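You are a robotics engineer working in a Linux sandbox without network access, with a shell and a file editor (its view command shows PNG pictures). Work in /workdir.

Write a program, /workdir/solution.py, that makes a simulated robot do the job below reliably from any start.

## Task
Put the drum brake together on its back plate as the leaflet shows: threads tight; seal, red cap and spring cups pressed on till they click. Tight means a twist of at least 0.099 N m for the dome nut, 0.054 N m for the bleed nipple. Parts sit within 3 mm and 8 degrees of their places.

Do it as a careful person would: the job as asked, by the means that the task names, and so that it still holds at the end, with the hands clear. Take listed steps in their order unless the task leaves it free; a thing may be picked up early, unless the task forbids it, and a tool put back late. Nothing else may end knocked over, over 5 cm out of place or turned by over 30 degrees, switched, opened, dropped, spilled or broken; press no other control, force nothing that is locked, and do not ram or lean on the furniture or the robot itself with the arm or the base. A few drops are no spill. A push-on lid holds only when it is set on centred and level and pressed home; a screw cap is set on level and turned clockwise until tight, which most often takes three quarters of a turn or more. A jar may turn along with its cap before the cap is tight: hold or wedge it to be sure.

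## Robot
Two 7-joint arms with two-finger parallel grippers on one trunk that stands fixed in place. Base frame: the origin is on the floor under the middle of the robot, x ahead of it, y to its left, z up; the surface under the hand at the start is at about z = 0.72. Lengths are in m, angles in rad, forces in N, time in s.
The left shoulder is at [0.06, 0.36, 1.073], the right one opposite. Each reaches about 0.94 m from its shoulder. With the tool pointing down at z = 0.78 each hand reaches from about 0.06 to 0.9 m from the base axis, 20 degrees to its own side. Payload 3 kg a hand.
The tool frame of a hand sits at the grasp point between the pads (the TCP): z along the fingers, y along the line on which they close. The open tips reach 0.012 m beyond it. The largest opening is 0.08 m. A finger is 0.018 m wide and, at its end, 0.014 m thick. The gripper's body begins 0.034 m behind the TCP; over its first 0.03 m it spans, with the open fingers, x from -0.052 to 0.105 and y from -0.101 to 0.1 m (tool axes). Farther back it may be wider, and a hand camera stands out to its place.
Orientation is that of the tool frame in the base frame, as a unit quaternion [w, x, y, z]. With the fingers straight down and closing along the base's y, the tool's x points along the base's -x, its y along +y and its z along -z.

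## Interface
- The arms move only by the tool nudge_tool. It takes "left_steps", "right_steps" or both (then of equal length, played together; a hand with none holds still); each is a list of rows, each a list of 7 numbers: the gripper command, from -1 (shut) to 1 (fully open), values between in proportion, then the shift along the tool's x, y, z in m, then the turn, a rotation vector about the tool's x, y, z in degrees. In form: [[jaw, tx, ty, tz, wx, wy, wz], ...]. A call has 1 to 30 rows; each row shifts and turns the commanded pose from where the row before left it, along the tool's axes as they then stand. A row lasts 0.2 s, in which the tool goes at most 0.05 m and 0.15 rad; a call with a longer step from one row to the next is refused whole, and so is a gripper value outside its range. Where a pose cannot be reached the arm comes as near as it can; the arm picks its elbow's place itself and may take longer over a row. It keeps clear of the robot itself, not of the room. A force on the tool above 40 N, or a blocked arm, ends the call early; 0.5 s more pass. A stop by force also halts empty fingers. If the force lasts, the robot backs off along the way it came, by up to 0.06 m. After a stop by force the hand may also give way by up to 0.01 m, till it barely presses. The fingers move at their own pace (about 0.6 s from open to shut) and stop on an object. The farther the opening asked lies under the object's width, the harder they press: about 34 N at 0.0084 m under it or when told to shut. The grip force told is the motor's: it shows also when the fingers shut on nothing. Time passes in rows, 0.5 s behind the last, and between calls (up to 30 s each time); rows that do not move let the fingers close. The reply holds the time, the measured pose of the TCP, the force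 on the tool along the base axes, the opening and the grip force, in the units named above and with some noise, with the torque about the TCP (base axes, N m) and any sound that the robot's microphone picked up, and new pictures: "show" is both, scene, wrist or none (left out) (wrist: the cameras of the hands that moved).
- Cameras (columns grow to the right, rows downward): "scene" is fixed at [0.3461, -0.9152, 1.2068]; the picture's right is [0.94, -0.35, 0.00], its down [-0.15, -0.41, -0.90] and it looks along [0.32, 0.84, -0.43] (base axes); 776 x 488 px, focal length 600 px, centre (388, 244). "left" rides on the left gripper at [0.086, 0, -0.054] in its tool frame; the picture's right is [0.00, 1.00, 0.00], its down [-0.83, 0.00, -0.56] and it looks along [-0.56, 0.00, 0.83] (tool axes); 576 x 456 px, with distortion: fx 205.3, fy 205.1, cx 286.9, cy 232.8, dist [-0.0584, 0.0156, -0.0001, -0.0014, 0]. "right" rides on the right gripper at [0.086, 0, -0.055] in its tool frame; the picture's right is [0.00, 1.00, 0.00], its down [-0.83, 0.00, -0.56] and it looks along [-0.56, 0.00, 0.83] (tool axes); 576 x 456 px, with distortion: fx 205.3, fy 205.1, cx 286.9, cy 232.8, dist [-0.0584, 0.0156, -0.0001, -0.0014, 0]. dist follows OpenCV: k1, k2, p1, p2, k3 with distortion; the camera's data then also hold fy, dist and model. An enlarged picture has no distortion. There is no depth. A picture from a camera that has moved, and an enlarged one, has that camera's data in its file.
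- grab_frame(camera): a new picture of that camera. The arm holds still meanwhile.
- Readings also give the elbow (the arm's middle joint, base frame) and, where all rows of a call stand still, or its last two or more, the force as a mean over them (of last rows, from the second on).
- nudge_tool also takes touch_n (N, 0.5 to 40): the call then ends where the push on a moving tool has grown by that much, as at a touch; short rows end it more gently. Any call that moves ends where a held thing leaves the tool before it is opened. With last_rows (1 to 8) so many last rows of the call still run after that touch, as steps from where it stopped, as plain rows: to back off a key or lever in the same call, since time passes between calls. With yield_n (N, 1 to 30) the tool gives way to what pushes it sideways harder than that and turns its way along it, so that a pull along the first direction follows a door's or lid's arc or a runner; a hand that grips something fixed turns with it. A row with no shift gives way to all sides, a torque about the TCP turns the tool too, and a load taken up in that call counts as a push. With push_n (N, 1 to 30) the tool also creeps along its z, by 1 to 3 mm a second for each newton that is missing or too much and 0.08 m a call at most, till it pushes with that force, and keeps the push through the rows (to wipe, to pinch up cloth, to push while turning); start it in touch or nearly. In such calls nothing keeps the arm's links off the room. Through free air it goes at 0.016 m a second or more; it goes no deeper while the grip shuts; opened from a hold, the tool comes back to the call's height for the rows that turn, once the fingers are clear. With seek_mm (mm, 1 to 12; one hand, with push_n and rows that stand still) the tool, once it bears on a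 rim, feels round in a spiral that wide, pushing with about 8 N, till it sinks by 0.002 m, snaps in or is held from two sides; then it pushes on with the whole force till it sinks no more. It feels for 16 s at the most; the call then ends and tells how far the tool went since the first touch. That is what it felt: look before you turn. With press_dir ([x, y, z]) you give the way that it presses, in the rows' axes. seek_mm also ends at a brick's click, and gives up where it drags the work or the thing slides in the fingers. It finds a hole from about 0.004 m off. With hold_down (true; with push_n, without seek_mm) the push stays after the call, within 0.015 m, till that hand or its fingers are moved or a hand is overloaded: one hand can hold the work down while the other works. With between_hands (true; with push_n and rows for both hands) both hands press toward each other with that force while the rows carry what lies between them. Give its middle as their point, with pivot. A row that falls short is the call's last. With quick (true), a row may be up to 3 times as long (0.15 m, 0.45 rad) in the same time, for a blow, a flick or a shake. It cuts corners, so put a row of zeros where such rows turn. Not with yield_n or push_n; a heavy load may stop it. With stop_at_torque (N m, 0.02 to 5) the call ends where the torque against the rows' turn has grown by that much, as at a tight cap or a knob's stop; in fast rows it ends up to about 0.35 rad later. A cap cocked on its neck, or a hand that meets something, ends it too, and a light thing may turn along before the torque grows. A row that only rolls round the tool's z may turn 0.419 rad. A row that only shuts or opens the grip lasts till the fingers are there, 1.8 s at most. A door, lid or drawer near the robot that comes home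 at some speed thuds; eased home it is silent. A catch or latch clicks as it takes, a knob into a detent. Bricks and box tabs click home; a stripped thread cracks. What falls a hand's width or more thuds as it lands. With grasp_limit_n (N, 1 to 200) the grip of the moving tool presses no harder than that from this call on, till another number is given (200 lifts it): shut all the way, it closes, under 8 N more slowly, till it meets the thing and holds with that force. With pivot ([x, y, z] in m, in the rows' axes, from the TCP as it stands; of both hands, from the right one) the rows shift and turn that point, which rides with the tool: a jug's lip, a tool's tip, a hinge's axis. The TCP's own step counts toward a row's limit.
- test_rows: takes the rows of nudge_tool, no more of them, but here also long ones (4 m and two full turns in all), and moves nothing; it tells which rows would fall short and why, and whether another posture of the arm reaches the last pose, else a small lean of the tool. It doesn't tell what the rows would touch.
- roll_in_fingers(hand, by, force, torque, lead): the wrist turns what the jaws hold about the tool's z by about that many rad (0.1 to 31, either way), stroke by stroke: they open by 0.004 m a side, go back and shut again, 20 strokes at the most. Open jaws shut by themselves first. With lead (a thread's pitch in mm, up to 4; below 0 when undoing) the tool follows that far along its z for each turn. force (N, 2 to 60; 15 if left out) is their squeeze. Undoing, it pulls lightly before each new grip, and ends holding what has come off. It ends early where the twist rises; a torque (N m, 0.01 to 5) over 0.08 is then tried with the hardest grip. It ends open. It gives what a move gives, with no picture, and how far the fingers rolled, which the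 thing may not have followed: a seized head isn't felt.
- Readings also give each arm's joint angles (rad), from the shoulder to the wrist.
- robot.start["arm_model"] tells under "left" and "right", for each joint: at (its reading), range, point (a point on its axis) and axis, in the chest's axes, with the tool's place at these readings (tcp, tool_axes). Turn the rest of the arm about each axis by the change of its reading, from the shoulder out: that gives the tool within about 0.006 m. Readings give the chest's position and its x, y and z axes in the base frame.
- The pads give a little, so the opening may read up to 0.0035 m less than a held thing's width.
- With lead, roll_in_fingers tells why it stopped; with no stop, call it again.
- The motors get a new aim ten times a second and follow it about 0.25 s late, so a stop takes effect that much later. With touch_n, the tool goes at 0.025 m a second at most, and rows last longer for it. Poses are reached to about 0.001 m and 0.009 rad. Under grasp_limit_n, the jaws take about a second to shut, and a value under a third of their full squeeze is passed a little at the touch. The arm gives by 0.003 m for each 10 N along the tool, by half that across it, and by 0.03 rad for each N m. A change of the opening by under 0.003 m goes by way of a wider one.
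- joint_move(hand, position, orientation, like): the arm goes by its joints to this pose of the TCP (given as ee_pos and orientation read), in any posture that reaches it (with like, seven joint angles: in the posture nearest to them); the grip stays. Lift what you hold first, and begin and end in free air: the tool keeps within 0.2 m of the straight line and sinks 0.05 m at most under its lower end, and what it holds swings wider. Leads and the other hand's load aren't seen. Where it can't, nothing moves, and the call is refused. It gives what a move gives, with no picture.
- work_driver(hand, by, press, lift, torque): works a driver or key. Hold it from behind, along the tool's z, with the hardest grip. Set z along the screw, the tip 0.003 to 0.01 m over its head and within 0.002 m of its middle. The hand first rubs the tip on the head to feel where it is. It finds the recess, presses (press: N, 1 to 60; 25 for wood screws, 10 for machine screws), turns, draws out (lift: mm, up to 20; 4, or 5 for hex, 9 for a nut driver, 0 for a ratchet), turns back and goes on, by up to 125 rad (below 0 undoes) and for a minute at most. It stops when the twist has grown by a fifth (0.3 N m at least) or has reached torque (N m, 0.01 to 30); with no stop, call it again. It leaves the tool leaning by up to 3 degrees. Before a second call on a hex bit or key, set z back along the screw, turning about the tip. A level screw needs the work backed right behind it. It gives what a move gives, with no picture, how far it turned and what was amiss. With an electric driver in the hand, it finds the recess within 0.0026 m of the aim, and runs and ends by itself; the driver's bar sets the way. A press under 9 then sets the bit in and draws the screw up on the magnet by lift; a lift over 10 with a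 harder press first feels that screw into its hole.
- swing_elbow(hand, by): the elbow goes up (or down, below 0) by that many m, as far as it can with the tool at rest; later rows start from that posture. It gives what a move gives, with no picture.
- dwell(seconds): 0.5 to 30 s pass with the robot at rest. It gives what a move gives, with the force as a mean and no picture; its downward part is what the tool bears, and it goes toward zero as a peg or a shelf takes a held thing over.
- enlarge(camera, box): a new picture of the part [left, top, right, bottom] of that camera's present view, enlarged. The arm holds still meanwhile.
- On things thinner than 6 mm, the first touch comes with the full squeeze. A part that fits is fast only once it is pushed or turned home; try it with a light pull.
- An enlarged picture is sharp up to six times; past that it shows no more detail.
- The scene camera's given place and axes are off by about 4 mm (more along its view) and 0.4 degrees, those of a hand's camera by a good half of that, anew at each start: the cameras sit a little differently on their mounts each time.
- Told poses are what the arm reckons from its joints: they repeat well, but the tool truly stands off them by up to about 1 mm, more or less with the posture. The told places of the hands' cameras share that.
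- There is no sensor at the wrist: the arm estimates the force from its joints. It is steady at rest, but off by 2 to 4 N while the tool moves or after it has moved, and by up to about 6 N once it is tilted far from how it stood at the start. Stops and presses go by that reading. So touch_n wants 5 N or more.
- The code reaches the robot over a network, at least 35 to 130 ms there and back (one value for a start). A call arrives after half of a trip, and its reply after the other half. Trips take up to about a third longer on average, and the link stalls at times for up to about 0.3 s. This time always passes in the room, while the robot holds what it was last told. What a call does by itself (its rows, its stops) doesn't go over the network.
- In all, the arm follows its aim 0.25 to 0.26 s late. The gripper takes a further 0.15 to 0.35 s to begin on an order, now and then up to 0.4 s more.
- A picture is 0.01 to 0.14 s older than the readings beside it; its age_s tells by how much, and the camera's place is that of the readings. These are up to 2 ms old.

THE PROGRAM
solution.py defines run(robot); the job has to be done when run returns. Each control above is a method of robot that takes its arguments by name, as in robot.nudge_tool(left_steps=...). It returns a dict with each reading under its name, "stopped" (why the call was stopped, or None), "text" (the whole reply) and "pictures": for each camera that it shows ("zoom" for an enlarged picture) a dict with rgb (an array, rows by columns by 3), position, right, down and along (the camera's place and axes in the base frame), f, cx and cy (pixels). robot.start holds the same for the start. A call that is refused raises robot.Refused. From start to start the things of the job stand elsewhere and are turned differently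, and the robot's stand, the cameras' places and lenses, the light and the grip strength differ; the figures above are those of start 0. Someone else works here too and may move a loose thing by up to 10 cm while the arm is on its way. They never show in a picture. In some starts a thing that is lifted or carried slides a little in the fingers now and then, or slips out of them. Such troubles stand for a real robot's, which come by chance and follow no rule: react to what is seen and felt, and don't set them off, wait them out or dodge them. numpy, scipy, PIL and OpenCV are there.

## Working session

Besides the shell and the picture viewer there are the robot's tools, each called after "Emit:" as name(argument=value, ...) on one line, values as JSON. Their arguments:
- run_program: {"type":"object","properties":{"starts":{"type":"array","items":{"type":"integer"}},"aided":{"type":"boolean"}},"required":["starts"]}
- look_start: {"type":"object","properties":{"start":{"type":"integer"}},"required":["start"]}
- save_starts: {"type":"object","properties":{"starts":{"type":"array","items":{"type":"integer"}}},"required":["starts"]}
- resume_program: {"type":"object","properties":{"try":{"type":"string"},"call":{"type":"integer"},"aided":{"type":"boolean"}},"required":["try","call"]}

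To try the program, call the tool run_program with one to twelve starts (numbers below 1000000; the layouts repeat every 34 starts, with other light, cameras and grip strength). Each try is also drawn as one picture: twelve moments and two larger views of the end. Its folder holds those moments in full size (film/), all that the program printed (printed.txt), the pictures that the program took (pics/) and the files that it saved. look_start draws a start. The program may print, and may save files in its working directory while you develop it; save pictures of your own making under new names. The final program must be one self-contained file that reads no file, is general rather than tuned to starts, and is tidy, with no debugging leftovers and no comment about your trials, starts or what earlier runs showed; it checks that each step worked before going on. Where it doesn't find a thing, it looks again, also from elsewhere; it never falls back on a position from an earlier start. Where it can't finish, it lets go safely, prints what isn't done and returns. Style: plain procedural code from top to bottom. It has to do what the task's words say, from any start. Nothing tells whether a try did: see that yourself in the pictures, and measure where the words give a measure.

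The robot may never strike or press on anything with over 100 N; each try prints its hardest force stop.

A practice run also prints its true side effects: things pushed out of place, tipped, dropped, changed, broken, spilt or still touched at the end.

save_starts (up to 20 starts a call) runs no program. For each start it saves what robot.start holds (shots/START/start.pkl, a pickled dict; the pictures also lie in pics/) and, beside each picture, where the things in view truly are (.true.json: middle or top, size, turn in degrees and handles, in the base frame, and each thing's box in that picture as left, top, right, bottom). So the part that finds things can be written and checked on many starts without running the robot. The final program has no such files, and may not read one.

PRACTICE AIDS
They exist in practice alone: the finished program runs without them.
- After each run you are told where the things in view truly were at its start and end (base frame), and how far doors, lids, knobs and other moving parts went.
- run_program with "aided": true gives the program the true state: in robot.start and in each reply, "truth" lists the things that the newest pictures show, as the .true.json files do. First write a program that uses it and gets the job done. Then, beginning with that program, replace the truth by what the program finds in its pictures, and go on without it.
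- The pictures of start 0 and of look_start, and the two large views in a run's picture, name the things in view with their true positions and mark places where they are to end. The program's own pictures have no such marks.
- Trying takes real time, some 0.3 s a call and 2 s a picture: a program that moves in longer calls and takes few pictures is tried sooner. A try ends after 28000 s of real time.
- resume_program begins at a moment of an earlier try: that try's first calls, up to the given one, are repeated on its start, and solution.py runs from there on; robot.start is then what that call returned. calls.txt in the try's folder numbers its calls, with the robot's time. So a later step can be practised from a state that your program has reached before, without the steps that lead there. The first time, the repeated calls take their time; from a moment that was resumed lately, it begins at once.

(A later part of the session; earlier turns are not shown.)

```bash
cd /workdir/dev; cat src/g_find.py
```

```text
# ---------------------------------------------------------------- finding things

NADIR = turn(x=180)
OVERVIEWS = [(640, 330), (640, -300), (640, 0)]
TILES = [(x, y) for row, y in enumerate((0, -210, -420, 220, 440)) for x in (430, 620, 810)[::(-1) ** row]]
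OUTSKIRTS = [(x, side * y) for side in (1, -1) for x, y in ((810, 640), (620, 640), (430, 640), (250, 520), (250, 310), (250, 100))]
CERTAIN, LIKELY, HOPELESS = 0.5, 0.43, 0.25
MAP_SIZE = 690
DIRECTIONS = circle(1, sides=8).astype(np.float32)
STENCIL_RADIUS, STENCIL_REACH = 18, 26

# The table and the plate: the height of each floor, and that at which things on it are mapped.
STOREYS = [(TABLE, TABLE + 15), (TABLE + PLATE_FLOOR, TABLE + 43)]


def likeness(rgb, tint):
    """How well each pixel has this tint."""
    colour = cv2.GaussianBlur(rgb.astype(np.float32), (0, 0), 0.8) + 4
    tints = -np.diff(colour, axis=2) / colour.sum(2, keepdims=True)
    return np.exp(-0.5 * np.sum(np.square(tints - np.float32(tint)), 2) / (0.04 + 0.2 * length(tint)) ** 2)


def balanced(job, view):
    return cv2.convertScaleAbs(view["rgb"] / job.white[view["hand"]])


def plan_view(eye, point, scale, size):
    """A blank view straight down from the eye, with the point in its middle and that many pixels to a mm there."""
    view = dict(pose=shift(*eye) @ NADIR, f=(eye[2] - point[2]) * scale, centre=0, image=np.zeros((size, size), np.uint8))
    view["centre"] = (size - 1) / 2 - project(view, point)[0]
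    return view


def redrawn(picture, view, plan):
    """A picture of one view as another from the same place would show it."""
    old, new = (np.c_[np.eye(3, 2) * each["f"], [*each["centre"], 1]] @ each["pose"][:3, :3].T for each in (view, plan))
    return cv2.warpPerspective(picture, new @ inverse(old), plan["image"].shape, borderMode=cv2.BORDER_REPLICATE)


def known_edges(job, plan):
    """The edges of the things that are known already, as vectors of twice their angle."""
    field = np.zeros((*plan["image"].shape, 2), np.float32)
    for thing in others(job):
        seen, _ = edges_in_view(thing.body, thing.pose, plan, most=2500)
        pixels, normals, _ = edge_pixels(thing.body, thing.pose, plan, seen)
        for pixel, vector in zip(pixels.round().astype(int).tolist(), doubled(normals).tolist()):
            cv2.circle(field, pixel, 3, vector, -1)
    return field


def padded(layer, size):
    layer = cv2.resize(layer.astype(np.float32), (size, size), interpolation=cv2.INTER_AREA)
    return np.pad(cv2.GaussianBlur(layer, (0, 0), 0.6), STENCIL_REACH)


def map_layers(job, kind, chart, level):
    """A map at the scale of the kind's stencils: its unexplained edges in each direction, its colour and the tray."""
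    plan = plan_view(chart.view["pose"][:3, 3], np.r_[chart.middle, level], MAP_SIZE / 2 / chart.reach, MAP_SIZE)
    rgb = redrawn(balanced(job, chart.view), chart.view, plan)
    size = int(round(2 * chart.reach * STENCIL_RADIUS / kind.body["radius"]))
    fine = min(3 * size, MAP_SIZE)
    small, known = (cv2.resize(layer, (fine, fine), interpolation=cv2.INTER_AREA) for layer in (rgb, known_edges(job, plan)))
    field = edge_field(developed(small), 0.5, 0.4)
    strength = np.linalg.norm(field, axis=2, keepdims=True) + 1e-6
    novelty = 1 - 0.85 * np.maximum(np.sum(field * known, 2, keepdims=True) / strength, 0) ** 2
    edges = (novelty * strength * np.maximum(field @ DIRECTIONS.T / strength, 0) ** 2).astype(np.float32)
    edges = cv2.dilate(edges, np.ones((int(2 * fine / size) | 1,) * 2))
    edges -= 0.5 * edges.mean(2, keepdims=True)
    shade = np.log(rgb.mean(2) + 8)
    look_alike = likeness(rgb, kind.tint)
    if kind.dark:
        look_alike *= np.clip(0.3 + 0.7 * (np.median(shade) - shade), 0, 1.2)
    tray = cv2.blur(np.float32(likeness(rgb, TRAY_BLUE) > 0.65), (91, 91)) > 0.25
    shown = padded(redrawn(np.pad(np.ones_like(chart.view["rgb"][6:, 6:, 0]), 3), chart.view, plan), size)
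    layers = (padded(layer, size) for layer in (*edges.transpose(2, 0, 1), look_alike, tray))
    return np.array([layer * shown + np.average(layer, weights=shown) * (1 - shown) for layer in layers])


def lying_poses(kind, askew):
    """All the ways in which a thing may lie, as far as they look different, each after a handicap for being unusual.

    askew: a large part may also lean on something.
    """
    large = kind.body["radius"] > 30
    tilts = [(0, 0)]
    if askew and large and kind.seats:
        tilts += [*circle(24, sides=6), *circle(48, sides=10), *circle(76, sides=12)]
    ways, seen, twins = [], np.empty((0, 9)), np.array(kind.twins)
    for tilt, (index, rest), yaw in product(tilts, enumerate(kind.rests), range(0, 360, 10 if large else 15)):
        pose, leans = turn(z=yaw) @ turn(*tilt) @ rest, any(tilt)
        if (seen @ pose[:3, :3].ravel()).max(initial=0) < (2.95 if leans else 2.98):
            ways.append((0.04 * (index > 0) + 0.04 * leans, pose))
            seen = np.r_[seen, (pose @ twins)[:, :3, :3].reshape(-1, 9)]
    return ways


def few(rows, count):
    return np.int8(rows[np.linspace(0, len(rows) - 1, min(count, len(rows))).astype(int)])


def stencil(body, pose, eye):
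    """Where the body's edges, its area and its surroundings lie in the layers of a map, seen from this offset."""
    view = plan_view(eye, np.zeros(3), STENCIL_RADIUS / body["radius"], 2 * STENCIL_REACH + 1)
    canvas = view["image"]
    seen, _ = edges_in_view(body, pose, view, most=300)
    pixels, normals, _ = edge_pixels(body, pose, view, seen)
    edges = np.c_[np.argmax(doubled(normals) @ DIRECTIONS.T, 1), np.round(pixels[:, ::-1])].astype(int)
    edges = edges[np.sort(np.unique(edges // (2, 3, 3), axis=0, return_index=True)[1])]
    cloud = project(view, carry(pose, body["cloud"]))[0]
    canvas[tuple(np.round(cloud[in_picture(view, cloud, 0), ::-1].T).astype(int))] = 1
    away = cv2.distanceTransform(1 - cv2.morphologyEx(canvas, cv2.MORPH_CLOSE, np.ones((4, 4))), cv2.DIST_L2, 3)
    area, around = (np.insert(np.argwhere(mask), 0, len(DIRECTIONS), 1) for mask in (away == 0, abs(away - 3) < 1))
    return few(edges, 60), few(area, 23), few(around, 23), few(area + (1, 0, 0), 13)


def leads_in(job, kind, chart, floor, level, ways):
    """The best matches in each cell of a map, for a thing that lies on this floor in one of these ways."""
    scale, eye = STENCIL_RADIUS / kind.body["radius"], chart.view["pose"][:3, 3]
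    layers, leads = map_layers(job, kind, chart, level), []
    pitch = 0.6 * chart.reach / (2 if kind.body["radius"] < 30 else 1)
    windows = np.lib.stride_tricks.sliding_window_view(layers, (int(pitch * scale) + 1,) * 2, (1, 2))
    for cell in grid(0.6 * chart.reach - pitch / 2, pitch):
        offset = tuple(np.round((eye - (*chart.middle + cell, level)) / 35) * 35)
        stencils = kind.stencils.setdefault(offset, [])
        stencils += [stencil(kind.body, pose, offset) for _, pose in ways[len(stencils):]]
        column, row = np.round((chart.reach + np.multiply(cell, (1, -1)) - pitch / 2) * scale).astype(int)
        found = []
        for (handicap, pose), parts in zip(ways, stencils):
            edges, area, around, tray = (windows[tuple((part + (0, row, column)).T)].mean(0) for part in parts)
            colour = 0.2 * np.minimum(area, 1) + 0.25 * np.minimum(area - around, 0.7)
            _, score, _, peak = cv2.minMaxLoc(edges + colour - 0.7 * np.maximum(tray - 0.4, 0))
            spot = np.r_[chart.middle + ((np.add(peak, (column, row)) + 0.5) / scale - chart.reach) * (1, -1), level]
            if floor == TABLE or length(spot[:2] - job.plate.pose[:2, 3]) < PLATE_RADIUS + 10:
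                found.append(SimpleNamespace(score=score - handicap, pose=shift(*spot) @ pose, ray=spot - eye,
                                             floor=floor, view=chart.view))
        leads += sorted(found, key=lambda lead: -lead.score)[:80]
    return leads


def grounded(body, pose, ray, floor):
    """The pose, moved along a line of sight till the body lies on the floor."""
    return shift(*ray / ray[2] * (lowered(body, pose, floor)[2, 3] - pose[2, 3])) @ pose


def is_known(job, kind, lead):
    """Whether the lead is in line with a thing of its kind that has been found already."""
    eye = lead.view["pose"][:3, 3]
    sight_line = unit(lead.pose[:3, 3] - eye)
    return any(length(np.cross(known.pose[:3, 3] - eye, sight_line)) < min(0.6 * kind.body["radius"], 15)
               for known in others(job) if known.kind is kind)


def shortlist(job, kind, charts, askew):
    """Groups of leads, one for each place where the thing may be, the likeliest first.

    askew: the thing may have come to rest anyhow, also on the plate.
    """
    radius, ways, leads, groups = kind.body["radius"], lying_poses(kind, askew), [], []
    for chart in charts:
        on_plate = askew and kind.seats and length(chart.middle - job.plate.pose[:2, 3]) < 190
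        for floor, level in STOREYS[:2 if on_plate else 1]:
            leads += [lead for lead in leads_in(job, kind, chart, floor, level, ways) if not is_known(job, kind, lead)]
    leads.sort(key=lambda lead: -lead.score)
    spots, unused = np.array([lead.pose[:2, 3] for lead in leads]), np.ones(len(leads), bool)
    tumbled = askew and kind.seats and radius > 30
    give = [6, 6, 20, 15, 15, 10] if tumbled else [3, 3, 8, 5, 5, 8]
    while unused.any() and len(groups) < (40 if radius < 30 else 12):
        near = np.flatnonzero(unused & (np.linalg.norm(spots - spots[unused.argmax()], axis=1) < 4 + 0.4 * radius))
        unused[near] = False
        group = [leads[index] for index in near[:24]]
        for lead in group if tumbled else group[:4]:
            start = grounded(kind.body, lead.pose, lead.ray, lead.floor + 4)
            lead.pose, met = fit(kind.body, start, [lead.view], give, 1 + radius / 15)
            lead.score += met * (2 if tumbled else 1) * (not is_known(job, kind, lead))
        groups.append(sorted(group, key=lambda lead: -lead.score))
    return sorted(groups, key=lambda group: -group[0].score)


def view_of(job, hand, point, height, back, heading, size):
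    """Looks down on a point from that high and that far back, tipped toward the robot as far as the reach needs."""
    outward = turn(z=bearing(from_shoulder(hand, shift(*point))))
    upright = turn(z=heading) @ posed((-back, 0, height), 0)
    poses = [shift(*point) @ outward @ turn(y=-tip) @ inverse(outward) @ upright for tip in range(0, 50, 5)]
    pose = next((pose for pose in poses if slack(hand, pose) > 12), poses[-1])
    travel(job, hand, raised(job, hand, pose, safe_height(job)))
    return look(job, hand, np.array(point, float), size)


def scan(job, spots, swing, wide):
    """Maps of the table round these spots; wide ones are for the plate and the boards."""
    height, back, size, reach = (430, 165, 540, 380) if wide else (245, 74, 280, 230)
    charts = []
    for spot in spots:
        hand = "left" if spot[1] > 0 else "right"
        view = view_of(job, hand, (*spot, TABLE), height, back, -swing * SIDE[hand], size)
        colour = np.median(view["rgb"], (0, 1))
        job.white.setdefault(hand, colour / colour.mean())
        charts.append(SimpleNamespace(middle=np.array(spot), reach=reach, view=view))
    return charts


def scattered(poses, count, reach, tilt, rise=(0, 0, 0)):
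    """Poses strewn round the given ones, and up to `rise` away from them."""
    dice = np.random.default_rng(count)
    tries = np.array(poses)[np.arange(count) % len(poses)]
    tries[:, :3, :3] = Rotation.from_rotvec(np.radians(dice.normal(0, tilt, (count, 3)))).as_matrix() @ tries[:, :3, :3]
    tries[:, :3, 3] += dice.normal(0, reach, (count, 3)) + dice.random((count, 1)) ** 2 * rise
    tries[count // 2] = poses[0]
    return tries


def close_fits(job, thing, starts, views, blur, reach, tilt, rise=(0, 0, 0)):
    """Searches round the starting poses from coarse to fine; returns the best few poses."""
    body, swarms, poses = thing.body, [], []
    for start in starts:
        tries = scattered([start], 700, reach, tilt, rise)
        scores = agreement(body, tries, views, blur)
        swarms.append((scores.max(), tries[np.argsort(-scores)[:12]]))
    for _, swarm in sorted(swarms, key=lambda scored: -scored[0])[:8]:
        for share in 0.6, 0.35, 0.2:
            tries = scattered(swarm, 400, np.multiply(reach, share), np.multiply(tilt, share))
            swarm = likeliest(body, tries, views, blur * share, 10)
        give = [3, 3, 3, 8, 8, 8] if thing.kind.seats else [3, 3, 1, 0.3, 0.3, 5]
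        poses.append(fit(body, swarm[0], views, give, 0.5 + blur / 2, screens_for(job, thing, swarm[0]))[0])
    return poses


def turnabouts(kind, pose):
    """Other ways in which a part might lie at about the same place."""
    if len(kind.twins) <= 2:
        return [pose @ turn(x=roll) for roll in range(0, 360, 20)]
    ends = [pose @ shift(z=z) @ turn(x=roll) for z in (-7, 0, 7) for roll in (0, 180)]
    return ends + [shift(*pose[:3, 3]) @ turn(z=yaw) @ turn(x=tilt) @ turn(z=spin)
                   for tilt, pitch in ((0, 360), (45, 45), (90, 30), (135, 90), (180, 360))
                   for yaw in range(0, 360, pitch) for spin in ((0, 30) if len(kind.twins) == 6 else (0,))]


def turned_fits(thing, pose, views):
    """The best few poses that come of turning the thing about."""
    blur = 0.8 + thing.body["radius"] / 100
    starts = [likeliest(thing.body, scattered([start], 500, 2.8, 1), views, blur, 1)[0]
              for start in turnabouts(thing.kind, pose)]
    fits = [fit(thing.body, start, views, [3, 3, 3, 8, 8, 8], 2 * blur - 0.3) for start in starts]
    return [pose for pose, _ in sorted(fits, key=lambda found: -found[1])[:6]]


def has_room(job, thing, pose):
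    """Whether the thing could lie like that, above the table and outside everything else."""
    core = carry(pose, 0.8 * thing.body["cloud"])
    for other in others(job, thing):
        if other.kind is thing.kind and length(other.pose[:3, 3] - pose[:3, 3]) < 10:
            return False
        if inside(other.body, carry(inverse(other.pose), core)).mean() > 0.3:
            return False
    return core[:, 2].min() > TABLE - 2


def tint_share(job, thing, pose, view):
    pixels = project(view, carry(pose, 0.85 * thing.body["cloud"]))[0]
    column, row = np.round(pixels[in_picture(view, pixels)]).astype(int).T
    return likeness(balanced(job, view), thing.kind.tint)[row, column].sum() / (len(row) + 1)


def sureness(job, thing, pose, views):
    """How well the pictures bear out the pose, by edges and by colour, with some allowance for what may be hidden."""
    whole, bare = (fit(thing.body, pose, views, [0.01] * 6, 0.3, screens)[1] for screens in ((), screens_for(job, thing, pose)))
    tint = np.mean([tint_share(job, thing, pose, view) for view in views])
    return has_room(job, thing, pose) * (min(bare, 1.4 * whole) + 0.2 * (min(tint, 0.7) - 0.6) - max(0.35 - tint, 0))


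def evidence(body, sure, pose, views):
    """The length of edge that is met beyond chance; it tells which end of a round part is up."""
    return (sure - 0.33) * sum(len(edges_in_view(body, pose, view, most=3000)[0]) for view in views)


def best_fit(job, thing, starts, ray, views):
    """How surely the thing is near these poses or their line of sight, and its pose.

    It is tried at rest on each floor first, then raised and tilted, then turned about.
    """
    kind, body, blur = thing.kind, thing.body, 0.7 + thing.body["radius"] / 25

    def best(poses):
        return max(((sureness(job, thing, pose, views), pose) for pose in poses), key=lambda found: found[0])

    floors = TABLE + np.array([0, BOARD_TOP, PLATE_FLOOR] if kind.seats else [0])
    resting = [grounded(body, at_rest(kind, start), ray, floor) for start in starts[:12] for floor in floors]
    sharpness = 0.6 if kind.seats else 1
    sure, pose = best(close_fits(job, thing, resting, views, sharpness * blur, (1.5 * blur, 1.5 * blur, 0), (0, 0, 5)))
    if sure < 0.64 and kind.seats:
        direct = [fit(body, start, views, [3, 3, 6, 8, 8, 8], blur)[0] for start in starts[:3]]
        lifted = close_fits(job, thing, starts, views, blur, (2 * blur, 2 * blur, blur), (7, 7, 5), 45 * ray / ray[2])
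        sure, pose = best([pose, *direct, *lifted])
    if 0.15 < sure < 0.64 and any(abs(rest[2, 2]) < 0.9 for rest in kind.rests):
        sure, pose = best([pose, *turned_fits(thing, pose, views)])
    if sure > HOPELESS and len(kind.twins) == len(ROUND):
        flipped = best(fit(body, pose @ turn(x=180) @ shift(z=z), views, [3, 3, 3, 8, 8, 8], 1.3)[0] for z in (-2, 0, 2))
        return max((sure, pose), flipped, key=lambda found: evidence(body, *found, views))
    return sure, pose


def examine(job, thing, starts, ray, swing):
    """Looks at a place closely from two sides; returns how surely the thing is there, and its pose."""
    radius, point = thing.body["radius"], starts[0][:3, 3] + 8 * ray / ray[2]
    hand = min(HANDS, key=lambda hand: max(length(from_shoulder(hand, shift(*point))[:2]), 700) - 20 * (hand == job.busy))
    outward = bearing(from_shoulder(hand, shift(*point))) - swing * SIDE[hand]
    set_jaws(job, hand, 80)
    views = [view_of(job, hand, point, 65 + radius, 0, outward + side, 2 * radius + 55) for side in (-40, 40)]
    return best_fit(job, thing, starts, ray, views)


def fallen(job, thing):
    """Poses straight under where the thing last was, from the highest thing that could stop its fall to the table."""
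    lowest = carry(thing.pose, thing.body["points"])[:, 2].min()
    points = np.concatenate([np.empty((0, 3)), *clouds(job, thing)])
    under = (np.linalg.norm(points[:, :2] - thing.pose[:2, 3], axis=1) < thing.body["radius"]) & (points[:, 2] < lowest + 1)
    return [lowered(thing.body, thing.pose, floor) for floor in np.arange(points[under, 2].max(initial=TABLE), TABLE - 3, -6)]


def sightings(job, thing, charts):
    """Examines ever more places: where the thing last was or what the maps show, then in new maps from other sides."""
    wide, body, empty = not thing.kind.seats, thing.body, []
    everywhere = OVERVIEWS if wide else TILES
    passes = [([], 0, 5), (everywhere, 50, 9), ([] if wide else OUTSKIRTS, 0, 3), (everywhere, -30, 12)]
    if not charts:
        spots = np.clip(thing.pose[:2, 3] + np.r_[[(0, 0)], circle(120, sides=4)], (250, -640), (830, 640))
        yield examine(job, thing, fallen(job, thing), UP, 0)
        passes[:1] = (spots[:1], 0, 3), (spots[1:], 45, 4), (everywhere, 0, 6)
    for spots, swing, count in passes:
        charts += scan(job, spots, swing, wide)
        for group in shortlist(job, thing.kind, charts, len(spots) > 0):
            place = group[0].pose[:2, 3]
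            if count and all(length(place - other) > 4 + 0.4 * body["radius"] for other in empty):
                starts = [lead.pose for lead in group[:3]] + [grounded(body, lead.pose, lead.ray, lead.floor) for lead in group]
                sure, pose = examine(job, thing, starts, group[0].ray, swing)
                yield sure, pose
                count -= 1
                if sure < HOPELESS:
                    empty.append(place)
        if spots is everywhere:
            empty = []


def find(job, thing, charts):
    surest, pose = LIKELY, None
    for sure, place in sightings(job, thing, charts):
        if sure > surest:
            surest, pose = sure, place
        if surest > CERTAIN:
            break
    if pose is None:
        raise Setback(f"the {thing.kind.name} is nowhere to be seen")
    thing.pose, thing.missing = settled(thing.kind, pose), False
    if thing is job.plate:
        move_plate(job, thing.pose)


def survey(job):
    """Finds everything that has not been found yet."""
    overviews, tiles = scan(job, OVERVIEWS, 0, True), scan(job, TILES, 0, False)
    for thing in job.things:
        if thing.missing:
            find(job, thing, tiles if thing.kind.seats else overviews)
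```

```bash
cd /workdir/dev; cat src/k_run.py; cat hook.py; cat build.py
```

```text
# ---------------------------------------------------------------- the job


def drag_target(job, point, distance):
    """Where to slide the plate so that both arms reach it, that far from a point, and the parts that are in the way."""
    here = job.plate.pose[:2, 3]
    trees = [(thing, cKDTree(carry(thing.pose, thing.body["cloud"])[:, :2])) for thing in others(job, job.plate)
             if thing.seat is None]
    ways = np.array([(x, y) for x in range(-260, 21, 10) for y in range(-150, 151, 10)], float)
    paths = here + ways[:, None] * np.linspace(0.1, 1, 10)[:, None]
    stretch = np.sort([np.linalg.norm(here + ways - (60, 360 * side), axis=1) for side in (-1, 1)], axis=0)
    costs = np.maximum(stretch - 685, 0).T @ (3, 0.6) + np.linalg.norm(ways, axis=1) / 6 + 10 * ways.any(1)
    costs += 3 * np.maximum(distance - np.linalg.norm(here + ways - point, axis=1), 0)
    blocking = []
    for thing, tree in trees:
        keep = min(PLATE_RADIUS + 14, tree.query(here)[0] - 1)
        blocking.append((tree.query(paths)[0] < keep).any(1) & ways.any(1))
        costs += blocking[-1] * (25 if thing.kind.seats else 1e6)
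    best = costs.argmin()
    return here + ways[best], [thing for (thing, _), blocks in zip(trees, blocking) if blocks[best]]


def bring_plate(job, point=(0, 0), distance=0):
    """Slides the plate by its boss to where the arms can work on it upright, at least that far from a point."""
    plate = job.plate
    for _ in range(8):
        target, blockers = drag_target(job, point, distance)
        way = np.r_[target - plate.pose[:2, 3], 0]
        if length(way) < 15:
            return
        if blockers:
            lane = np.concatenate([circle(radius, plate.pose[:2, 3] + way[:2] * share)
                                   for share in np.linspace(0, 1, 12) for radius in (30, 60, 90, PLATE_RADIUS + 30)])
            if not restand(job, blockers[0], shun=lane):
                return
            continue
        hold = grip(job, plate, [shift(*way) @ plate.pose], spare=10,
                    suits=lambda pose: abs(pose[:3, 1] @ unit(way)) > 0.6)
        way[:2] = target - plate.pose[:2, 3]
        glide(job, hold.hand, shift(*way) @ tool(job, hold.hand), 6)
        move_plate(job, shift(*((tool(job, hold.hand) @ hold.place)[:2, 3] - plate.pose[:2, 3])) @ plate.pose)
        set_jaws(job, hold.hand, hold.wide)
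        ascend(job, hold.hand, 45)
        if not sight(job, hold.hand, plate):
            lose(plate)


def get_ready(job):
    for hand in HANDS:
        job.busy = None
        for heading in 0, 40, -40:
            travel(job, hand, parking(hand) @ turn(z=heading))
            if calibrate(job, hand):
                break


def fit_part(job, kind, seat):
    """Fits the loose part of this kind that is nearest to the seat and, where that matters, lies the right way up."""
    goal = job.plate.pose @ seat
    facing = 1000 * seat[2, 2] * (kind.body is SHOE)
    install(job, min(loose(job, kind), key=lambda thing: length((thing.pose - goal)[:3, 3]) - facing * thing.pose[2, 2]), seat)


def free_hand(job):
    """Puts back what the hand holds, lets go and draws the hand up."""
    if job.held:
        put_back(job)
    else:
        set_jaws(job, job.busy, opening(job, job.busy) + 6)
    ascend(job, job.busy, 40)


def recover(job):
    """After a setback: frees the hand and finds again what may have moved."""
    attempt, job.attempt = job.attempt, None
    if attempt and not any(thing.missing for thing in job.things):
        job.failures.append(attempt)
        attempt.thing.missing = True
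    free_hand(job)
    for thing in job.things:
        if thing.missing and thing.pose is not None:
            if not find(job, thing, []):
                bring_plate(job, job.plate.pose[:2, 3], 125)
                lose(thing, "is nowhere to be seen, but may have lain under the plate")
            if thing is job.plate:
                bring_plate(job)


def persist(job, step, tries):
    """Does a step, recovering from setbacks; tells whether it got done."""
    job.attempt, job.clicked = None, False
    for attempt in range(tries):
        try:
            if attempt:
                recover(job)
            step(job)
            return True
        except Setback as setback:
            print(f"Setback: {setback}.")
    return False


def retire(job):
    if job.held or job.attempt:
        free_hand(job)
    travel(job, job.busy, parking(job.busy))


def run(robot):
    things = [SimpleNamespace(kind=kind, body=kind.body, pose=None, seat=None, missing=True)
              for kind in SEARCH_ORDER for _ in kind.seats or [None]]
    job = SimpleNamespace(robot=robot, now=dict(robot.start), jaw=dict(left=1, right=1), busy=None, held=None,
                          camera=dict(left=CAMERA, right=CAMERA), white={}, things=things, plate=things[0], failures=[])
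    to_fit = [(kind, seat) for kind in STEPS for seat in kind.seats]
    if persist(job, get_ready, 2) and persist(job, survey, 2):
        persist(job, bring_plate, 6)
        while to_fit and persist(job, partial(fit_part, kind=to_fit[0][0], seat=to_fit[0][1]), 7):
            to_fit.pop(0)
    persist(job, retire, 2)
    print("Not done: " + ", ".join(kind.name for kind, _ in to_fit) + "." if to_fit else "The brake is put together.")

# ======== dev hook
import pickle as _pk, time as _tm, sys as _sys, re as _re
np.set_printoptions(precision=2,suppress=True,linewidth=200)
_log=open('log.txt','w'); _n=[0]; _seen=[]; _J=[None]
def _say(*a):
    _print(*a,file=_log,flush=True)
_print=print
def print(*a,**k):
    _say('##',*[round(float(x),2) if isinstance(x,float) else x for x in a],f'[c{_n[0]}]')
    if str(a[0]).startswith(('Not done','The brake')): _print(*a)
def _state(job):
    return [(t.kind.name,t.pose,t.seat is not None,t.missing) for t in job.things]
_order=order
def order(job,control,**k):
    _J[0]=job; t=_tm.time(); err=None
    try: r=_order(job,control,**k)
    except Setback as e:
        if 'refused' in str(e):
            _say('REFUSED',control,repr(e)[:300]); raise
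        err=e; r=job.now
    _n[0]+=1
    h=k.get('hand') or k.get('camera') or ('left' if 'left_steps' in k else 'right' if 'right_steps' in k else job.busy)
    if control not in('enlarge','grab_frame') and h in HANDS:
        o={a:(b if not a.endswith('steps') else len(b)) for a,b in k.items() if a not in('press_dir','hand')}
        extra=[l for l in r['text'].split('\n') if not _re.match(r'(left|right)(_| joints allow)|time:|chest',l)]
        _say(f'c{_n[0]} t{r.get("time",0):.0f} {control[:5]}',' '.join(f'{a}={b:.3g}' if isinstance(b,float) else f'{a}={b}' for a,b in o.items()),tool(job,h)[:3,3],'F',np.array(job.now[h+'_force']).round(1),f'w{opening(job,h):.1f}',f'M{job.now[h+"_moment"][2]:.3f}' if 'stop_at_torque' in k or len(k.get(h+'_steps',[]))<3 else '',' | '.join(extra)[:330])
    if err: raise err
    return r
_look=look
def look(job,hand,point,size):
    v=_look(job,hand,point,size); v['id']=_n[0]; _seen.append(_n[0])
    _pk.dump(dict({k:x for k,x in v.items() if k not in('image','screens')},tool=tool(job,hand),open=opening(job,hand),hand=hand,state=_state(job),white=dict(job.white),truth=job.now.get('truth'),
                  things=[(t.kind.name,t.pose,t.seat is not None) for t in job.things if not t.missing]),open(f'v{_n[0]:04d}.pkl','wb'))
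    return v
def _dump(**d):
    with open('fits.pkl','ab') as f: _pk.dump(d,f)
_refit=refit
def refit(job,thing,views,give,families,*a,**k):
    t=_tm.process_time(); pose,met=_refit(job,thing,views,give,families,*a,**k)
    _say(f'   fit {thing.kind.name} v{[v["id"] for v in views]} {_sys._getframe(1).f_code.co_name} met {met:.2f} step',step_between(thing.pose,pose),'at',pose[:3,3],f'{_tm.process_time()-t:.1f}s')
    _dump(name=thing.kind.name,ids=[v['id'] for v in views],before=thing.pose,pose=pose,met=met,by=_sys._getframe(1).f_code.co_name)
    return pose,met
_best_fit=best_fit
def best_fit(job,thing,starts,ray,views):
    t=_tm.process_time(); sure,pose=_best_fit(job,thing,starts,ray,views); rise=45*ray/ray[2]
    _say(f'   exam {thing.kind.name} v{[v["id"] for v in views]} sure {sure:.2f} at',pose[:3,3].round(1),'up',pose[2,:3],f'{_tm.process_time()-t:.1f}s')
    _dump(name=thing.kind.name,ids=[v['id'] for v in views],before=starts[0],starts=starts,rise=rise,pose=pose,met=sure,sure=sure,by='examine')
    return sure,pose
_persist=persist
def persist(job,step,tries):
    _pk.dump(dict(things=[(t.kind.name,t.pose,t.seat,t.missing) for t in job.things],camera=job.camera,white=job.white,jaw=job.jaw,busy=job.busy),open(f'st{_n[0]:04d}.pkl','wb'))
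    return _persist(job,step,tries)
_find=find
def find(job,thing,charts):
    _find(job,thing,charts); _say('#> found',thing.kind.name,thing.pose[:3,3].round(1),'up',thing.pose[2,:3],f'[c{_n[0]}]')
    _dump(name=thing.kind.name,ids=[],pose=thing.pose,met=0,by='find',call=_n[0])
_calibrate=calibrate
def calibrate(job,hand):
    ok=_calibrate(job,hand); _say('calib',hand,ok,step_between(CAMERA,job.camera[hand])); return ok
_install=install
def install(job,thing,seat):
    print('==',thing.kind.name,thing.pose[:3,3].round()); return _install(job,thing,seat)
_restand=restand
def restand(job,thing,*a,**k):
    print('restand?',thing.kind.name); t=_tm.process_time(); r=_restand(job,thing,*a,**k); print('restood',r,f'{_tm.process_time()-t:.0f}s'); return r
_grip=grip
def grip(job,thing,goals,**k):
    h=_grip(job,thing,goals,**k); _say('   gripped',thing.kind.name,h.hand,'width',h.width,'att',*[np.round(x) for x in attitude(h.hand,h.pose)],'place',h.place[:3,3]); return h
_draw_out=draw_out
def draw_out(job,thing):
    print('draw_out',thing.kind.name); return _draw_out(job,thing)
_run=run
def run(robot):
    try: _run(robot)
    except Exception:
        import traceback; _say('## CRASH',traceback.format_exc()); _print(traceback.format_exc()[-600:])
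    _say('## end',f'cpu {_tm.process_time():.0f}s',f'sim {_J[0].now["time"]:.0f}s')

import os as _os
_S=int(_os.getcwd().split('start')[-1]) if 'start' in _os.getcwd() else 0
_CH=100<=_S<1000; _rng=np.random.default_rng(_S); _dropped=set()
_travel=travel
def travel(job,hand,goal):
    h=job.held
    if _CH and h and h.hand==hand and id(h.thing) not in _dropped and length((goal@h.place)[:2,3]-job.plate.pose[:2,3])<100:
        _dropped.add(id(h.thing))
        if _rng.random()<0.65:
            path=overhead_path(job,hand,goal)
            d=[length((p@h.place)[:2,3]-job.plate.pose[:2,3]) for p in path]; top=max(p[2,3] for p in path)
            ks=[k for k in range(len(path)) if d[k]<150 and length(path[k][:2,3]-goal[:2,3])>12] or [len(path)//2]
            k=int(_rng.choice(ks)); k0=max(k-4,0)
            if k0: follow(job,hand,path[:k0])
            part=path[k0:k+3]; steps=[inverse(a)@b for a,b in zip([tool(job,hand),*part],part)]
            wide=float(np.clip((h.width+7)/40-1,-1,1)); job.held=None
            rows=[[job.jaw[hand] if k0+i<k-1 else wide,*map(float,np.r_[s[:3,3]/1000,turn_of(s)])] for i,s in enumerate(steps)]
            job.jaw[hand]=wide
            order(job,'nudge_tool',**{hand+'_steps':rows}); h.thing.pose=tool(job,hand)@h.place
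            print('CHAOS drop',h.thing.kind.name,carry(inverse(job.plate.pose),h.thing.pose[:3,3]).round())
            lose(h.thing,'was dropped')
    return _travel(job,hand,goal)
if _CH:
    _sightings=sightings
    def sightings(job,thing,charts):
        for i,x in enumerate(_sightings(job,thing,charts)):
            yield x
            if i>=12: return
    _find2=find
    def find(job,thing,charts):
        try: _find2(job,thing,charts)
        except Setback:
            if not charts or _n[0]>200: job.things[:]=[t for t in job.things if t is not thing]; job.gone=True
            raise
    _persist2=persist
    def persist(job,step,tries):
        if not isinstance(step,partial): return _persist2(job,step,tries)
        job.gone=False
        def guarded(job):
            if not job.gone: step(job)
        if not _persist2(job,guarded,5):
            print('GAVE UP',step.keywords['kind'].name)
            try: free_hand(job)
            except Setback: pass
            job.things[:]=[t for t in job.things if not t.missing]
        return True
import sys,glob
s=''.join(open(f).read() for f in sorted(glob.glob('/workdir/dev/src/*.py')))
for x in sys.argv[1:]: s+=open(f'/workdir/dev/{x}.py').read()
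open('/workdir/solution.py','w').write(s); compile(s,'solution','exec'); print(len(s.split('\n')),'lines')
```

```bash
cd /workdir/dev; cat src/h_handle.py src/i_fit.py
```

```text
# ---------------------------------------------------------------- picking up and setting down


def note_attempt(job, hand, thing, pose):
    job.attempt = SimpleNamespace(hand=hand, thing=thing, pose=pose)


def grip(job, thing, goals, **wishes):
    """Looks at the thing from close by and shuts the fingers on it, so that it can be taken to a goal."""
    hands = HANDS
    for _ in range(4):
        _, hold = best_hold(job, thing, thing.pose, goals, hands=hands, **wishes)
        if hold is None:
            raise Cornered(f"the {thing.kind.name} cannot be taken hold of")
        hand, hands, before = hold.hand, [hold.hand], thing.pose
        note_attempt(job, hand, thing, hold.pose)
        set_jaws(job, hand, hold.wide)
        travel(job, hand, raised(job, hand, shift(z=16) @ hold.pose, min(top_of(thing), hold.pose[2, 3]) + 8))
        if not sight(job, hand, thing):
            lose(thing)
        step = step_between(before, thing.pose)
        if length(step[:3]) < 2.5 and length(step[3:]) < 4:
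            break
    goal = thing.pose @ hold.twin @ inverse(hold.place)
    home_in(job, hand, shift(z=tool(job, hand)[2, 3] - goal[2, 3] - 5) @ goal)
    if descend(job, hand, tool(job, hand)[2, 3] - goal[2, 3], 2.5, 8)["stopped"]:
        if tool(job, hand)[2, 3] > goal[2, 3] + 2.5:
            raise Setback(f"the fingers met something on their way to the {thing.kind.name}")
        ascend(job, hand, 0.7)
    set_jaws(job, hand, 0)
    if not hold.least + 0.5 < opening(job, hand) < hold.width + 2.5:
        raise Setback(f"the grip on the {thing.kind.name} is not right")
    hold.pose, centred = tool(job, hand), hold.place[1, 3]
    hold.gripped = hold.place = inverse(hold.pose) @ thing.pose @ hold.twin
    hold.place[1, 3] = centred
    return hold


def take(job, thing, goals):
    job.held = grip(job, thing, goals)
    ascend(job, job.held.hand, 22, 4)
    check_held(job, look_held(job))


def look_held(job):
    held = job.held
    return look(job, held.hand, (tool(job, held.hand) @ held.place)[:3, 3], 2 * held.thing.body["radius"] + 26)


def check_held(job, view):
    """Makes sure how the thing sits in the fingers, unless they squash it out of its shape."""
    held = job.held
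    if opening(job, held.hand) > held.width - 3.5 and not sight_held(job, view):
        lose(held.thing, "has shifted in the fingers")


def release(job):
    held, job.held = job.held, None
    held.thing.pose = tool(job, held.hand) @ held.place
    set_jaws(job, held.hand, held.width + 6)


def put_back(job):
    """Returns the held thing to where it was taken from."""
    held = job.held
    travel(job, held.hand, shift(z=25) @ held.pose)
    home_in(job, held.hand, shift(z=15) @ held.pose)
    descend(job, held.hand, tool(job, held.hand)[2, 3] - held.pose[2, 3], 1.5, 5)
    release(job)


def height_over(job, goal):
    return (tool(job, job.held.hand) @ job.held.place)[2, 3] - goal[2, 3]


def choose_goal(job, goals):
    """The goal that suits the thing best as it now sits in the fingers."""
    held = job.held
    _, goal = landing(job, held, [shift(z=2) @ goal for goal in goals], 8)
    if goal is None:
        lose(held.thing, "cannot be set down as it is held")
    goal = shift(z=-2) @ goal
    note_attempt(job, held.hand, held.thing, goal @ inverse(held.place))
    return goal


def set_down(job, goals):
    hand, thing = job.held.hand, job.held.thing
    goal = choose_goal(job, goals)
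    travel(job, hand, shift(z=14) @ goal @ inverse(job.held.place))
    check_held(job, look_held(job))
    home_in(job, hand, shift(z=8) @ goal @ inverse(job.held.place))
    descend(job, hand, height_over(job, goal) + 2.5, 1, 5)
    release(job)
    glide(job, hand, tool(job, hand) @ shift(z=-16), 4)
    ascend(job, hand, 16)
    thing.pose = lowered(thing.body, at_rest(thing.kind, thing.pose))
    if not sight(job, hand, thing):
        lose(thing)


def upright_hand(job, position):
    """The hand for upright work at this place: the one in use, unless the other reaches it better."""
    return max(HANDS, key=lambda hand: min(slack(hand, posed(position, 0)), 25) + (hand == job.busy))


def touch_top(job, thing, top, width, way=(0, 0)):
    """Sets the fingertips on a point on top of a thing, turned so that they are free to go that way."""
    middle = top + TIP * UP
    hand, points = upright_hand(job, middle), obstacles(job, middle, thing)
    poses = [posed(middle, heading, (0, lean, 0)) for heading in range(0, 360, 15) for lean in (0, -15, 15, -30)]
    costs = [strain(hand, pose, 8) + shunned(job, hand, pose)
             + sum(cramped(room(shift(*spot, -1) @ pose, points, width, width)) for spot in ((0, 0), way)) for pose in poses]
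    if min(costs) == np.inf:
        raise Cornered(f"the {thing.kind.name} cannot be got at")
    pose = poses[np.argmin(costs)]
    note_attempt(job, hand, thing, pose)
    set_jaws(job, hand, width)
    travel(job, hand, shift(z=9) @ pose)
    home_in(job, hand, shift(z=2) @ pose)
    descend(job, hand, 6, 0.7, 5)


def draw_out(job, thing):
    """Drags a thing that lies too close to something toward free space, or else slides the plate away from it."""
    here, cloud = thing.pose[:2, 3], carry(thing.pose, thing.body["cloud"])
    points = obstacles(job, thing.pose[:3, 3], thing)
    walls = cKDTree(np.r_[points[points[:, 2] > thing.pose[2, 3] - 3, :2], [here + (200, 0)]])
    way = max(circle(24), key=lambda way: walls.query(here + np.outer((0.3, 0.6, 1), way))[0].sum() - way[0] / 4)
    top = cloud[np.argmax(cloud[:, 2] - np.linalg.norm(cloud[:, :2] - here, axis=1) / 20)]
    try:
        touch_top(job, thing, top, 0, way)
        glide(job, job.busy, shift(*way) @ tool(job, job.busy), 1.5)
        ascend(job, job.busy, 20, 3)
        thing.pose = shift(*way * 0.7) @ thing.pose
    except Cornered:
        if thing.pose[2, 3] > TABLE + PLATE_FLOOR or length(here - job.plate.pose[:2, 3]) > PLATE_RADIUS + 30:
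            lose(thing, "cannot be got at")
        bring_plate(job, here, PLATE_RADIUS + 50)
    thing.missing = True
    find(job, thing, [])


def free_spots(job, thing, shun):
    """A few roomy places on the table that both arms reach, the best first."""
    points = np.concatenate([shun, *(cloud[:, :2] for cloud in clouds(job, thing))])
    spots = np.array([(x, y) for x in range(390, 740, 15) for y in range(-420, 421, 15)], float)
    space = cKDTree(points).query(spots)[0] - thing.body["radius"]
    stretch = np.hypot(spots[:, 0] - 60, abs(spots[:, 1]) + 360)
    costs = np.where(space > 12, np.maximum(stretch - 680, 0) / 3 - np.minimum(space, 70), np.inf)
    costs += np.linalg.norm(spots - thing.pose[:2, 3], axis=1) / 40
    chosen = []
    while len(chosen) < 3 and costs.min() < np.inf:
        chosen.append(spots[costs.argmin()])
        costs[np.linalg.norm(spots - chosen[-1], axis=1) < 90] = np.inf
    return chosen


def standings(kind, spot, rest, yaws=range(0, 360, 30)):
    return [lowered(kind.body, shift(*spot) @ turn(z=yaw) @ rest) for yaw in yaws]


def ways_to_leave(kind, spot, index, present, yaws=range(0, 360, 30)):
    """Poses for letting go of a part at this spot; a stout one may be left tipped toward its present rest, to fall over."""
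    tilts = (0,)
    if index != present and kind.body is SHOE:
        tilts = (0, 22) if index == 1 else (25, 48)
    elif index != present and len(kind.twins) > 2 and kind.body is not NIPPLE:
        tilts = (10, 22)
    axis = unit(turn_of(kind.rests[index + np.sign(present - index)] @ inverse(kind.rests[index])))
    return [pose @ twin for tilt in tilts for pose in standings(kind, spot, turn(*axis * tilt) @ kind.rests[index], yaws)
            for twin in kind.twins[::2 if len(kind.twins) > 6 else 1]]


def onward_cost(job, thing, start, goals, index, wanted):
    """The cost of getting the thing from this rest to a goal, or else to the next rest toward the wanted one."""
    cost, _ = best_hold(job, thing, start, goals)
    if cost == np.inf and index != wanted:
        places = ways_to_leave(thing.kind, start[:2, 3], index + np.sign(wanted - index), index)
        cost = 40 + best_hold(job, thing, start, places)[0]
    return cost


def restand(job, thing, goals=(), limit=np.inf, shun=np.empty((0, 2))):
    """Moves the thing to a free spot, from where a goal costs less than the limit; tells whether there was one."""
    kind = thing.kind
    present = nearest_rest(kind, thing.pose)[0]
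    wanted = nearest_rest(kind, goals[0])[0] if goals else present if kind.body is SHOE else 0
    rests = range(wanted, present + 1) or range(wanted, present - 1, -1)
    for index, spot in product(rests, free_spots(job, thing, shun)):
        places = ways_to_leave(kind, spot, index, present)
        if goals and best_hold(job, thing, thing.pose, places)[1]:
            costs = np.array([onward_cost(job, thing, start, goals, index, wanted)
                              for start in standings(kind, spot, kind.rests[index])])
            places = ways_to_leave(kind, spot, index, present, 30 * np.flatnonzero(costs < min(limit, costs.min() + 4)))
        if places and best_hold(job, thing, thing.pose, places)[1]:
            take(job, thing, places)
            set_down(job, places)
            return True
    return False


def fetch(job, thing, goals):
    """Picks the thing up so that it can go to a goal, after setting it down in handier ways if need be."""
    for _ in range(6):
        try:
            cost, _ = best_hold(job, thing, thing.pose, goals)
            if cost < 14 or not restand(job, thing, goals, cost - 2):
                return take(job, thing, goals)
        except Cornered:
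            draw_out(job, thing)
    lose(thing, "does not come to lie handily")

# ---------------------------------------------------------------- fitting a part

SEATED = 1.8


def seat_goals(job, kind, seat):
    """The poses in which the part may be let go at its seat; a thread is let go as soon as it is set on."""
    pose = shift(z=kind.entry - 1 if kind.torque else 0) @ seat_pose(job, kind, seat)
    return [pose @ twin for twin in kind.twins]


def line_up(job, seat):
    """Brings the held part just over its seat by sight, and returns its pose at the seat."""
    held = job.held
    hand, kind = held.hand, held.thing.kind
    twin = inverse(seat_goals(job, kind, seat)[0]) @ choose_goal(job, seat_goals(job, kind, seat))
    for _ in range(4):
        hover = shift(z=kind.entry + 11) @ seat_pose(job, kind, seat) @ twin @ inverse(held.place)
        travel(job, hand, hover)
        views = [look_held(job), look_plate(job, hand)]
        check_held(job, views[0])
        if not sight_plate(job, views):
            lose(job.plate)
        for mate in mates(job, kind):
            sight_seated(job, mate, views)
        goal = seat_pose(job, kind, seat) @ twin
        error = step_between(hover, shift(z=kind.entry + 11) @ goal @ inverse(held.place))
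        if length(error[:3]) < 2.5 and length(error[3:]) < 3:
            break
    home_in(job, hand, shift(z=kind.entry + 1) @ goal @ inverse(held.place))
    return goal


def set_on(job, seat):
    """Lowers the held part on to its seat, feels for the way in where it catches, and lets go."""
    hand, kind = job.held.hand, job.held.thing.kind
    goal = line_up(job, seat)
    job.clicked = False
    descend(job, hand, height_over(job, goal) + 3, 1, 6)
    if not kind.torque and not job.clicked and (kind.click or height_over(job, goal) > SEATED):
        press(job, hand, 10 if kind.click else 7)
    if not kind.torque and not job.clicked and height_over(job, goal) > 2:
        press(job, hand, 8, seek_mm=4)
    for force in (15, 20) if kind.click else () if kind.torque else (12,):
        if not job.clicked and (kind.click or height_over(job, goal) > SEATED):
            press(job, hand, force)
    if not kind.torque and not job.clicked and height_over(job, goal) > 4:
        raise Setback(f"the {kind.name} does not go in")
    release(job)


def press_with_tips(job, thing):
    """Presses a part from above with the fingertips till it clicks."""
    touch_top(job, thing, np.r_[thing.pose[:2, 3], top_of(thing)], max(0, 2 * thing.body["points"][:, 0].max() - 14))
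    for force in 12, 20, 28:
        if not job.clicked:
            press(job, job.busy, force)
    if not job.clicked:
        raise Setback(f"the {thing.kind.name} does not click")


def twist(job, hand):
    return attitude(hand, tool(job, hand))[2]


def roll(job, hand, angle, pace, pitch=0.0, **options):
    """Rolls the tool clockwise about its own axis, along a thread of that pitch."""
    count = int(np.ceil(abs(angle) / pace))
    row = 0, 0, pitch * angle / 360 / count / 1000, 0, 0, angle / count
    return play(job, hand, [row] * count, **options)


def stroke(job, hand, kind):
    """Turns the gripped hexagon as far as the wrist goes; tells whether it is so tight that it forces the jaws apart."""
    least, small_steps = opening(job, hand), 0
    for _ in range(40):
        if small_steps:
            roll(job, hand, 7, 3.5)
            small_steps -= 1
        elif twist(job, hand) > -70:
            reply = roll(job, hand, twist(job, hand) + 85, 8, kind.pitch, stop_at_torque=1.6 * kind.torque)
            small_steps = 4 * bool(reply["stopped"])
        else:
            break
        least = min(least, opening(job, hand))
        if opening(job, hand) > least + 0.5:
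            return True
    return False


def screw_in(job, thing, seat):
    """Turns a part that is set on its thread till it is tight, with a grip that gives way at well over that twist."""
    kind, hand = thing.kind, upright_hand(job, thing.pose[:3, 3])
    grasp = min(kind.grasps, key=lambda grasp: grasp.cost + grasp.pose[2, 2])
    squeeze = 2.6 * kind.torque / (grasp.width / 1000 / np.sqrt(3))
    upright = shift(*thing.pose[:3, 3]) @ turn(z=bearing(thing.pose[:3, 0]))
    start = min((upright @ twin @ grasp.pose for twin in kind.twins), key=lambda pose: abs(attitude(hand, pose)[2] - 100))
    note_attempt(job, hand, thing, start)
    set_jaws(job, hand, grasp.width + 10)
    travel(job, hand, shift(z=20) @ start)
    home_in(job, hand, shift(z=12) @ start)
    descend(job, hand, tool(job, hand)[2, 3] - start[2, 3], 2, 8)
    home = seat_pose(job, kind, seat)[2, 3]
    to_go, sunk = max(thing.pose[2, 3] - home, 0), 0.0
    for _ in range(16):
        set_jaws(job, hand, 0, squeeze)
        if not -2 < opening(job, hand) - grasp.width < 3:
            raise Setback(f"the grip on the {kind.name} is not right")
        before = twist(job, hand)
        tight = stroke(job, hand, kind)
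        set_jaws(job, hand, grasp.width + 10)
        if tight:
            thing.pose = shift(*start[:2, 3], home) @ turn(z=bearing(tool(job, hand)[:3, 0]))
            return
        sunk = min(sunk + kind.pitch * (before - twist(job, hand)) / 360, to_go)
        roll(job, hand, -60 * max(round((100 - twist(job, hand)) / 60), 1), 15)
        error = start[:3, 3] - sunk * UP - tool(job, hand)[:3, 3]
        if length(error) > 0.6:
            glide(job, hand, shift(*error * 0.7) @ tool(job, hand))
    raise Setback(f"the {kind.name} does not get tight")


def install(job, thing, seat):
    kind = thing.kind
    height = kind.entry + 1.5 if kind.torque or kind.click else SEATED
    if not on_seat(job, thing, seat, height):
        fetch(job, thing, seat_goals(job, kind, seat))
        set_on(job, seat)
        check_seat(job, thing, seat, height)
    if kind.torque:
        screw_in(job, thing, seat)
        check_seat(job, thing, seat, SEATED)
    if kind.click and not job.clicked:
        press_with_tips(job, thing)
        thing.pose = seat_pose(job, kind, seat)
        check_seat(job, thing, seat, SEATED)
    thing.seat = inverse(job.plate.pose) @ thing.pose
```

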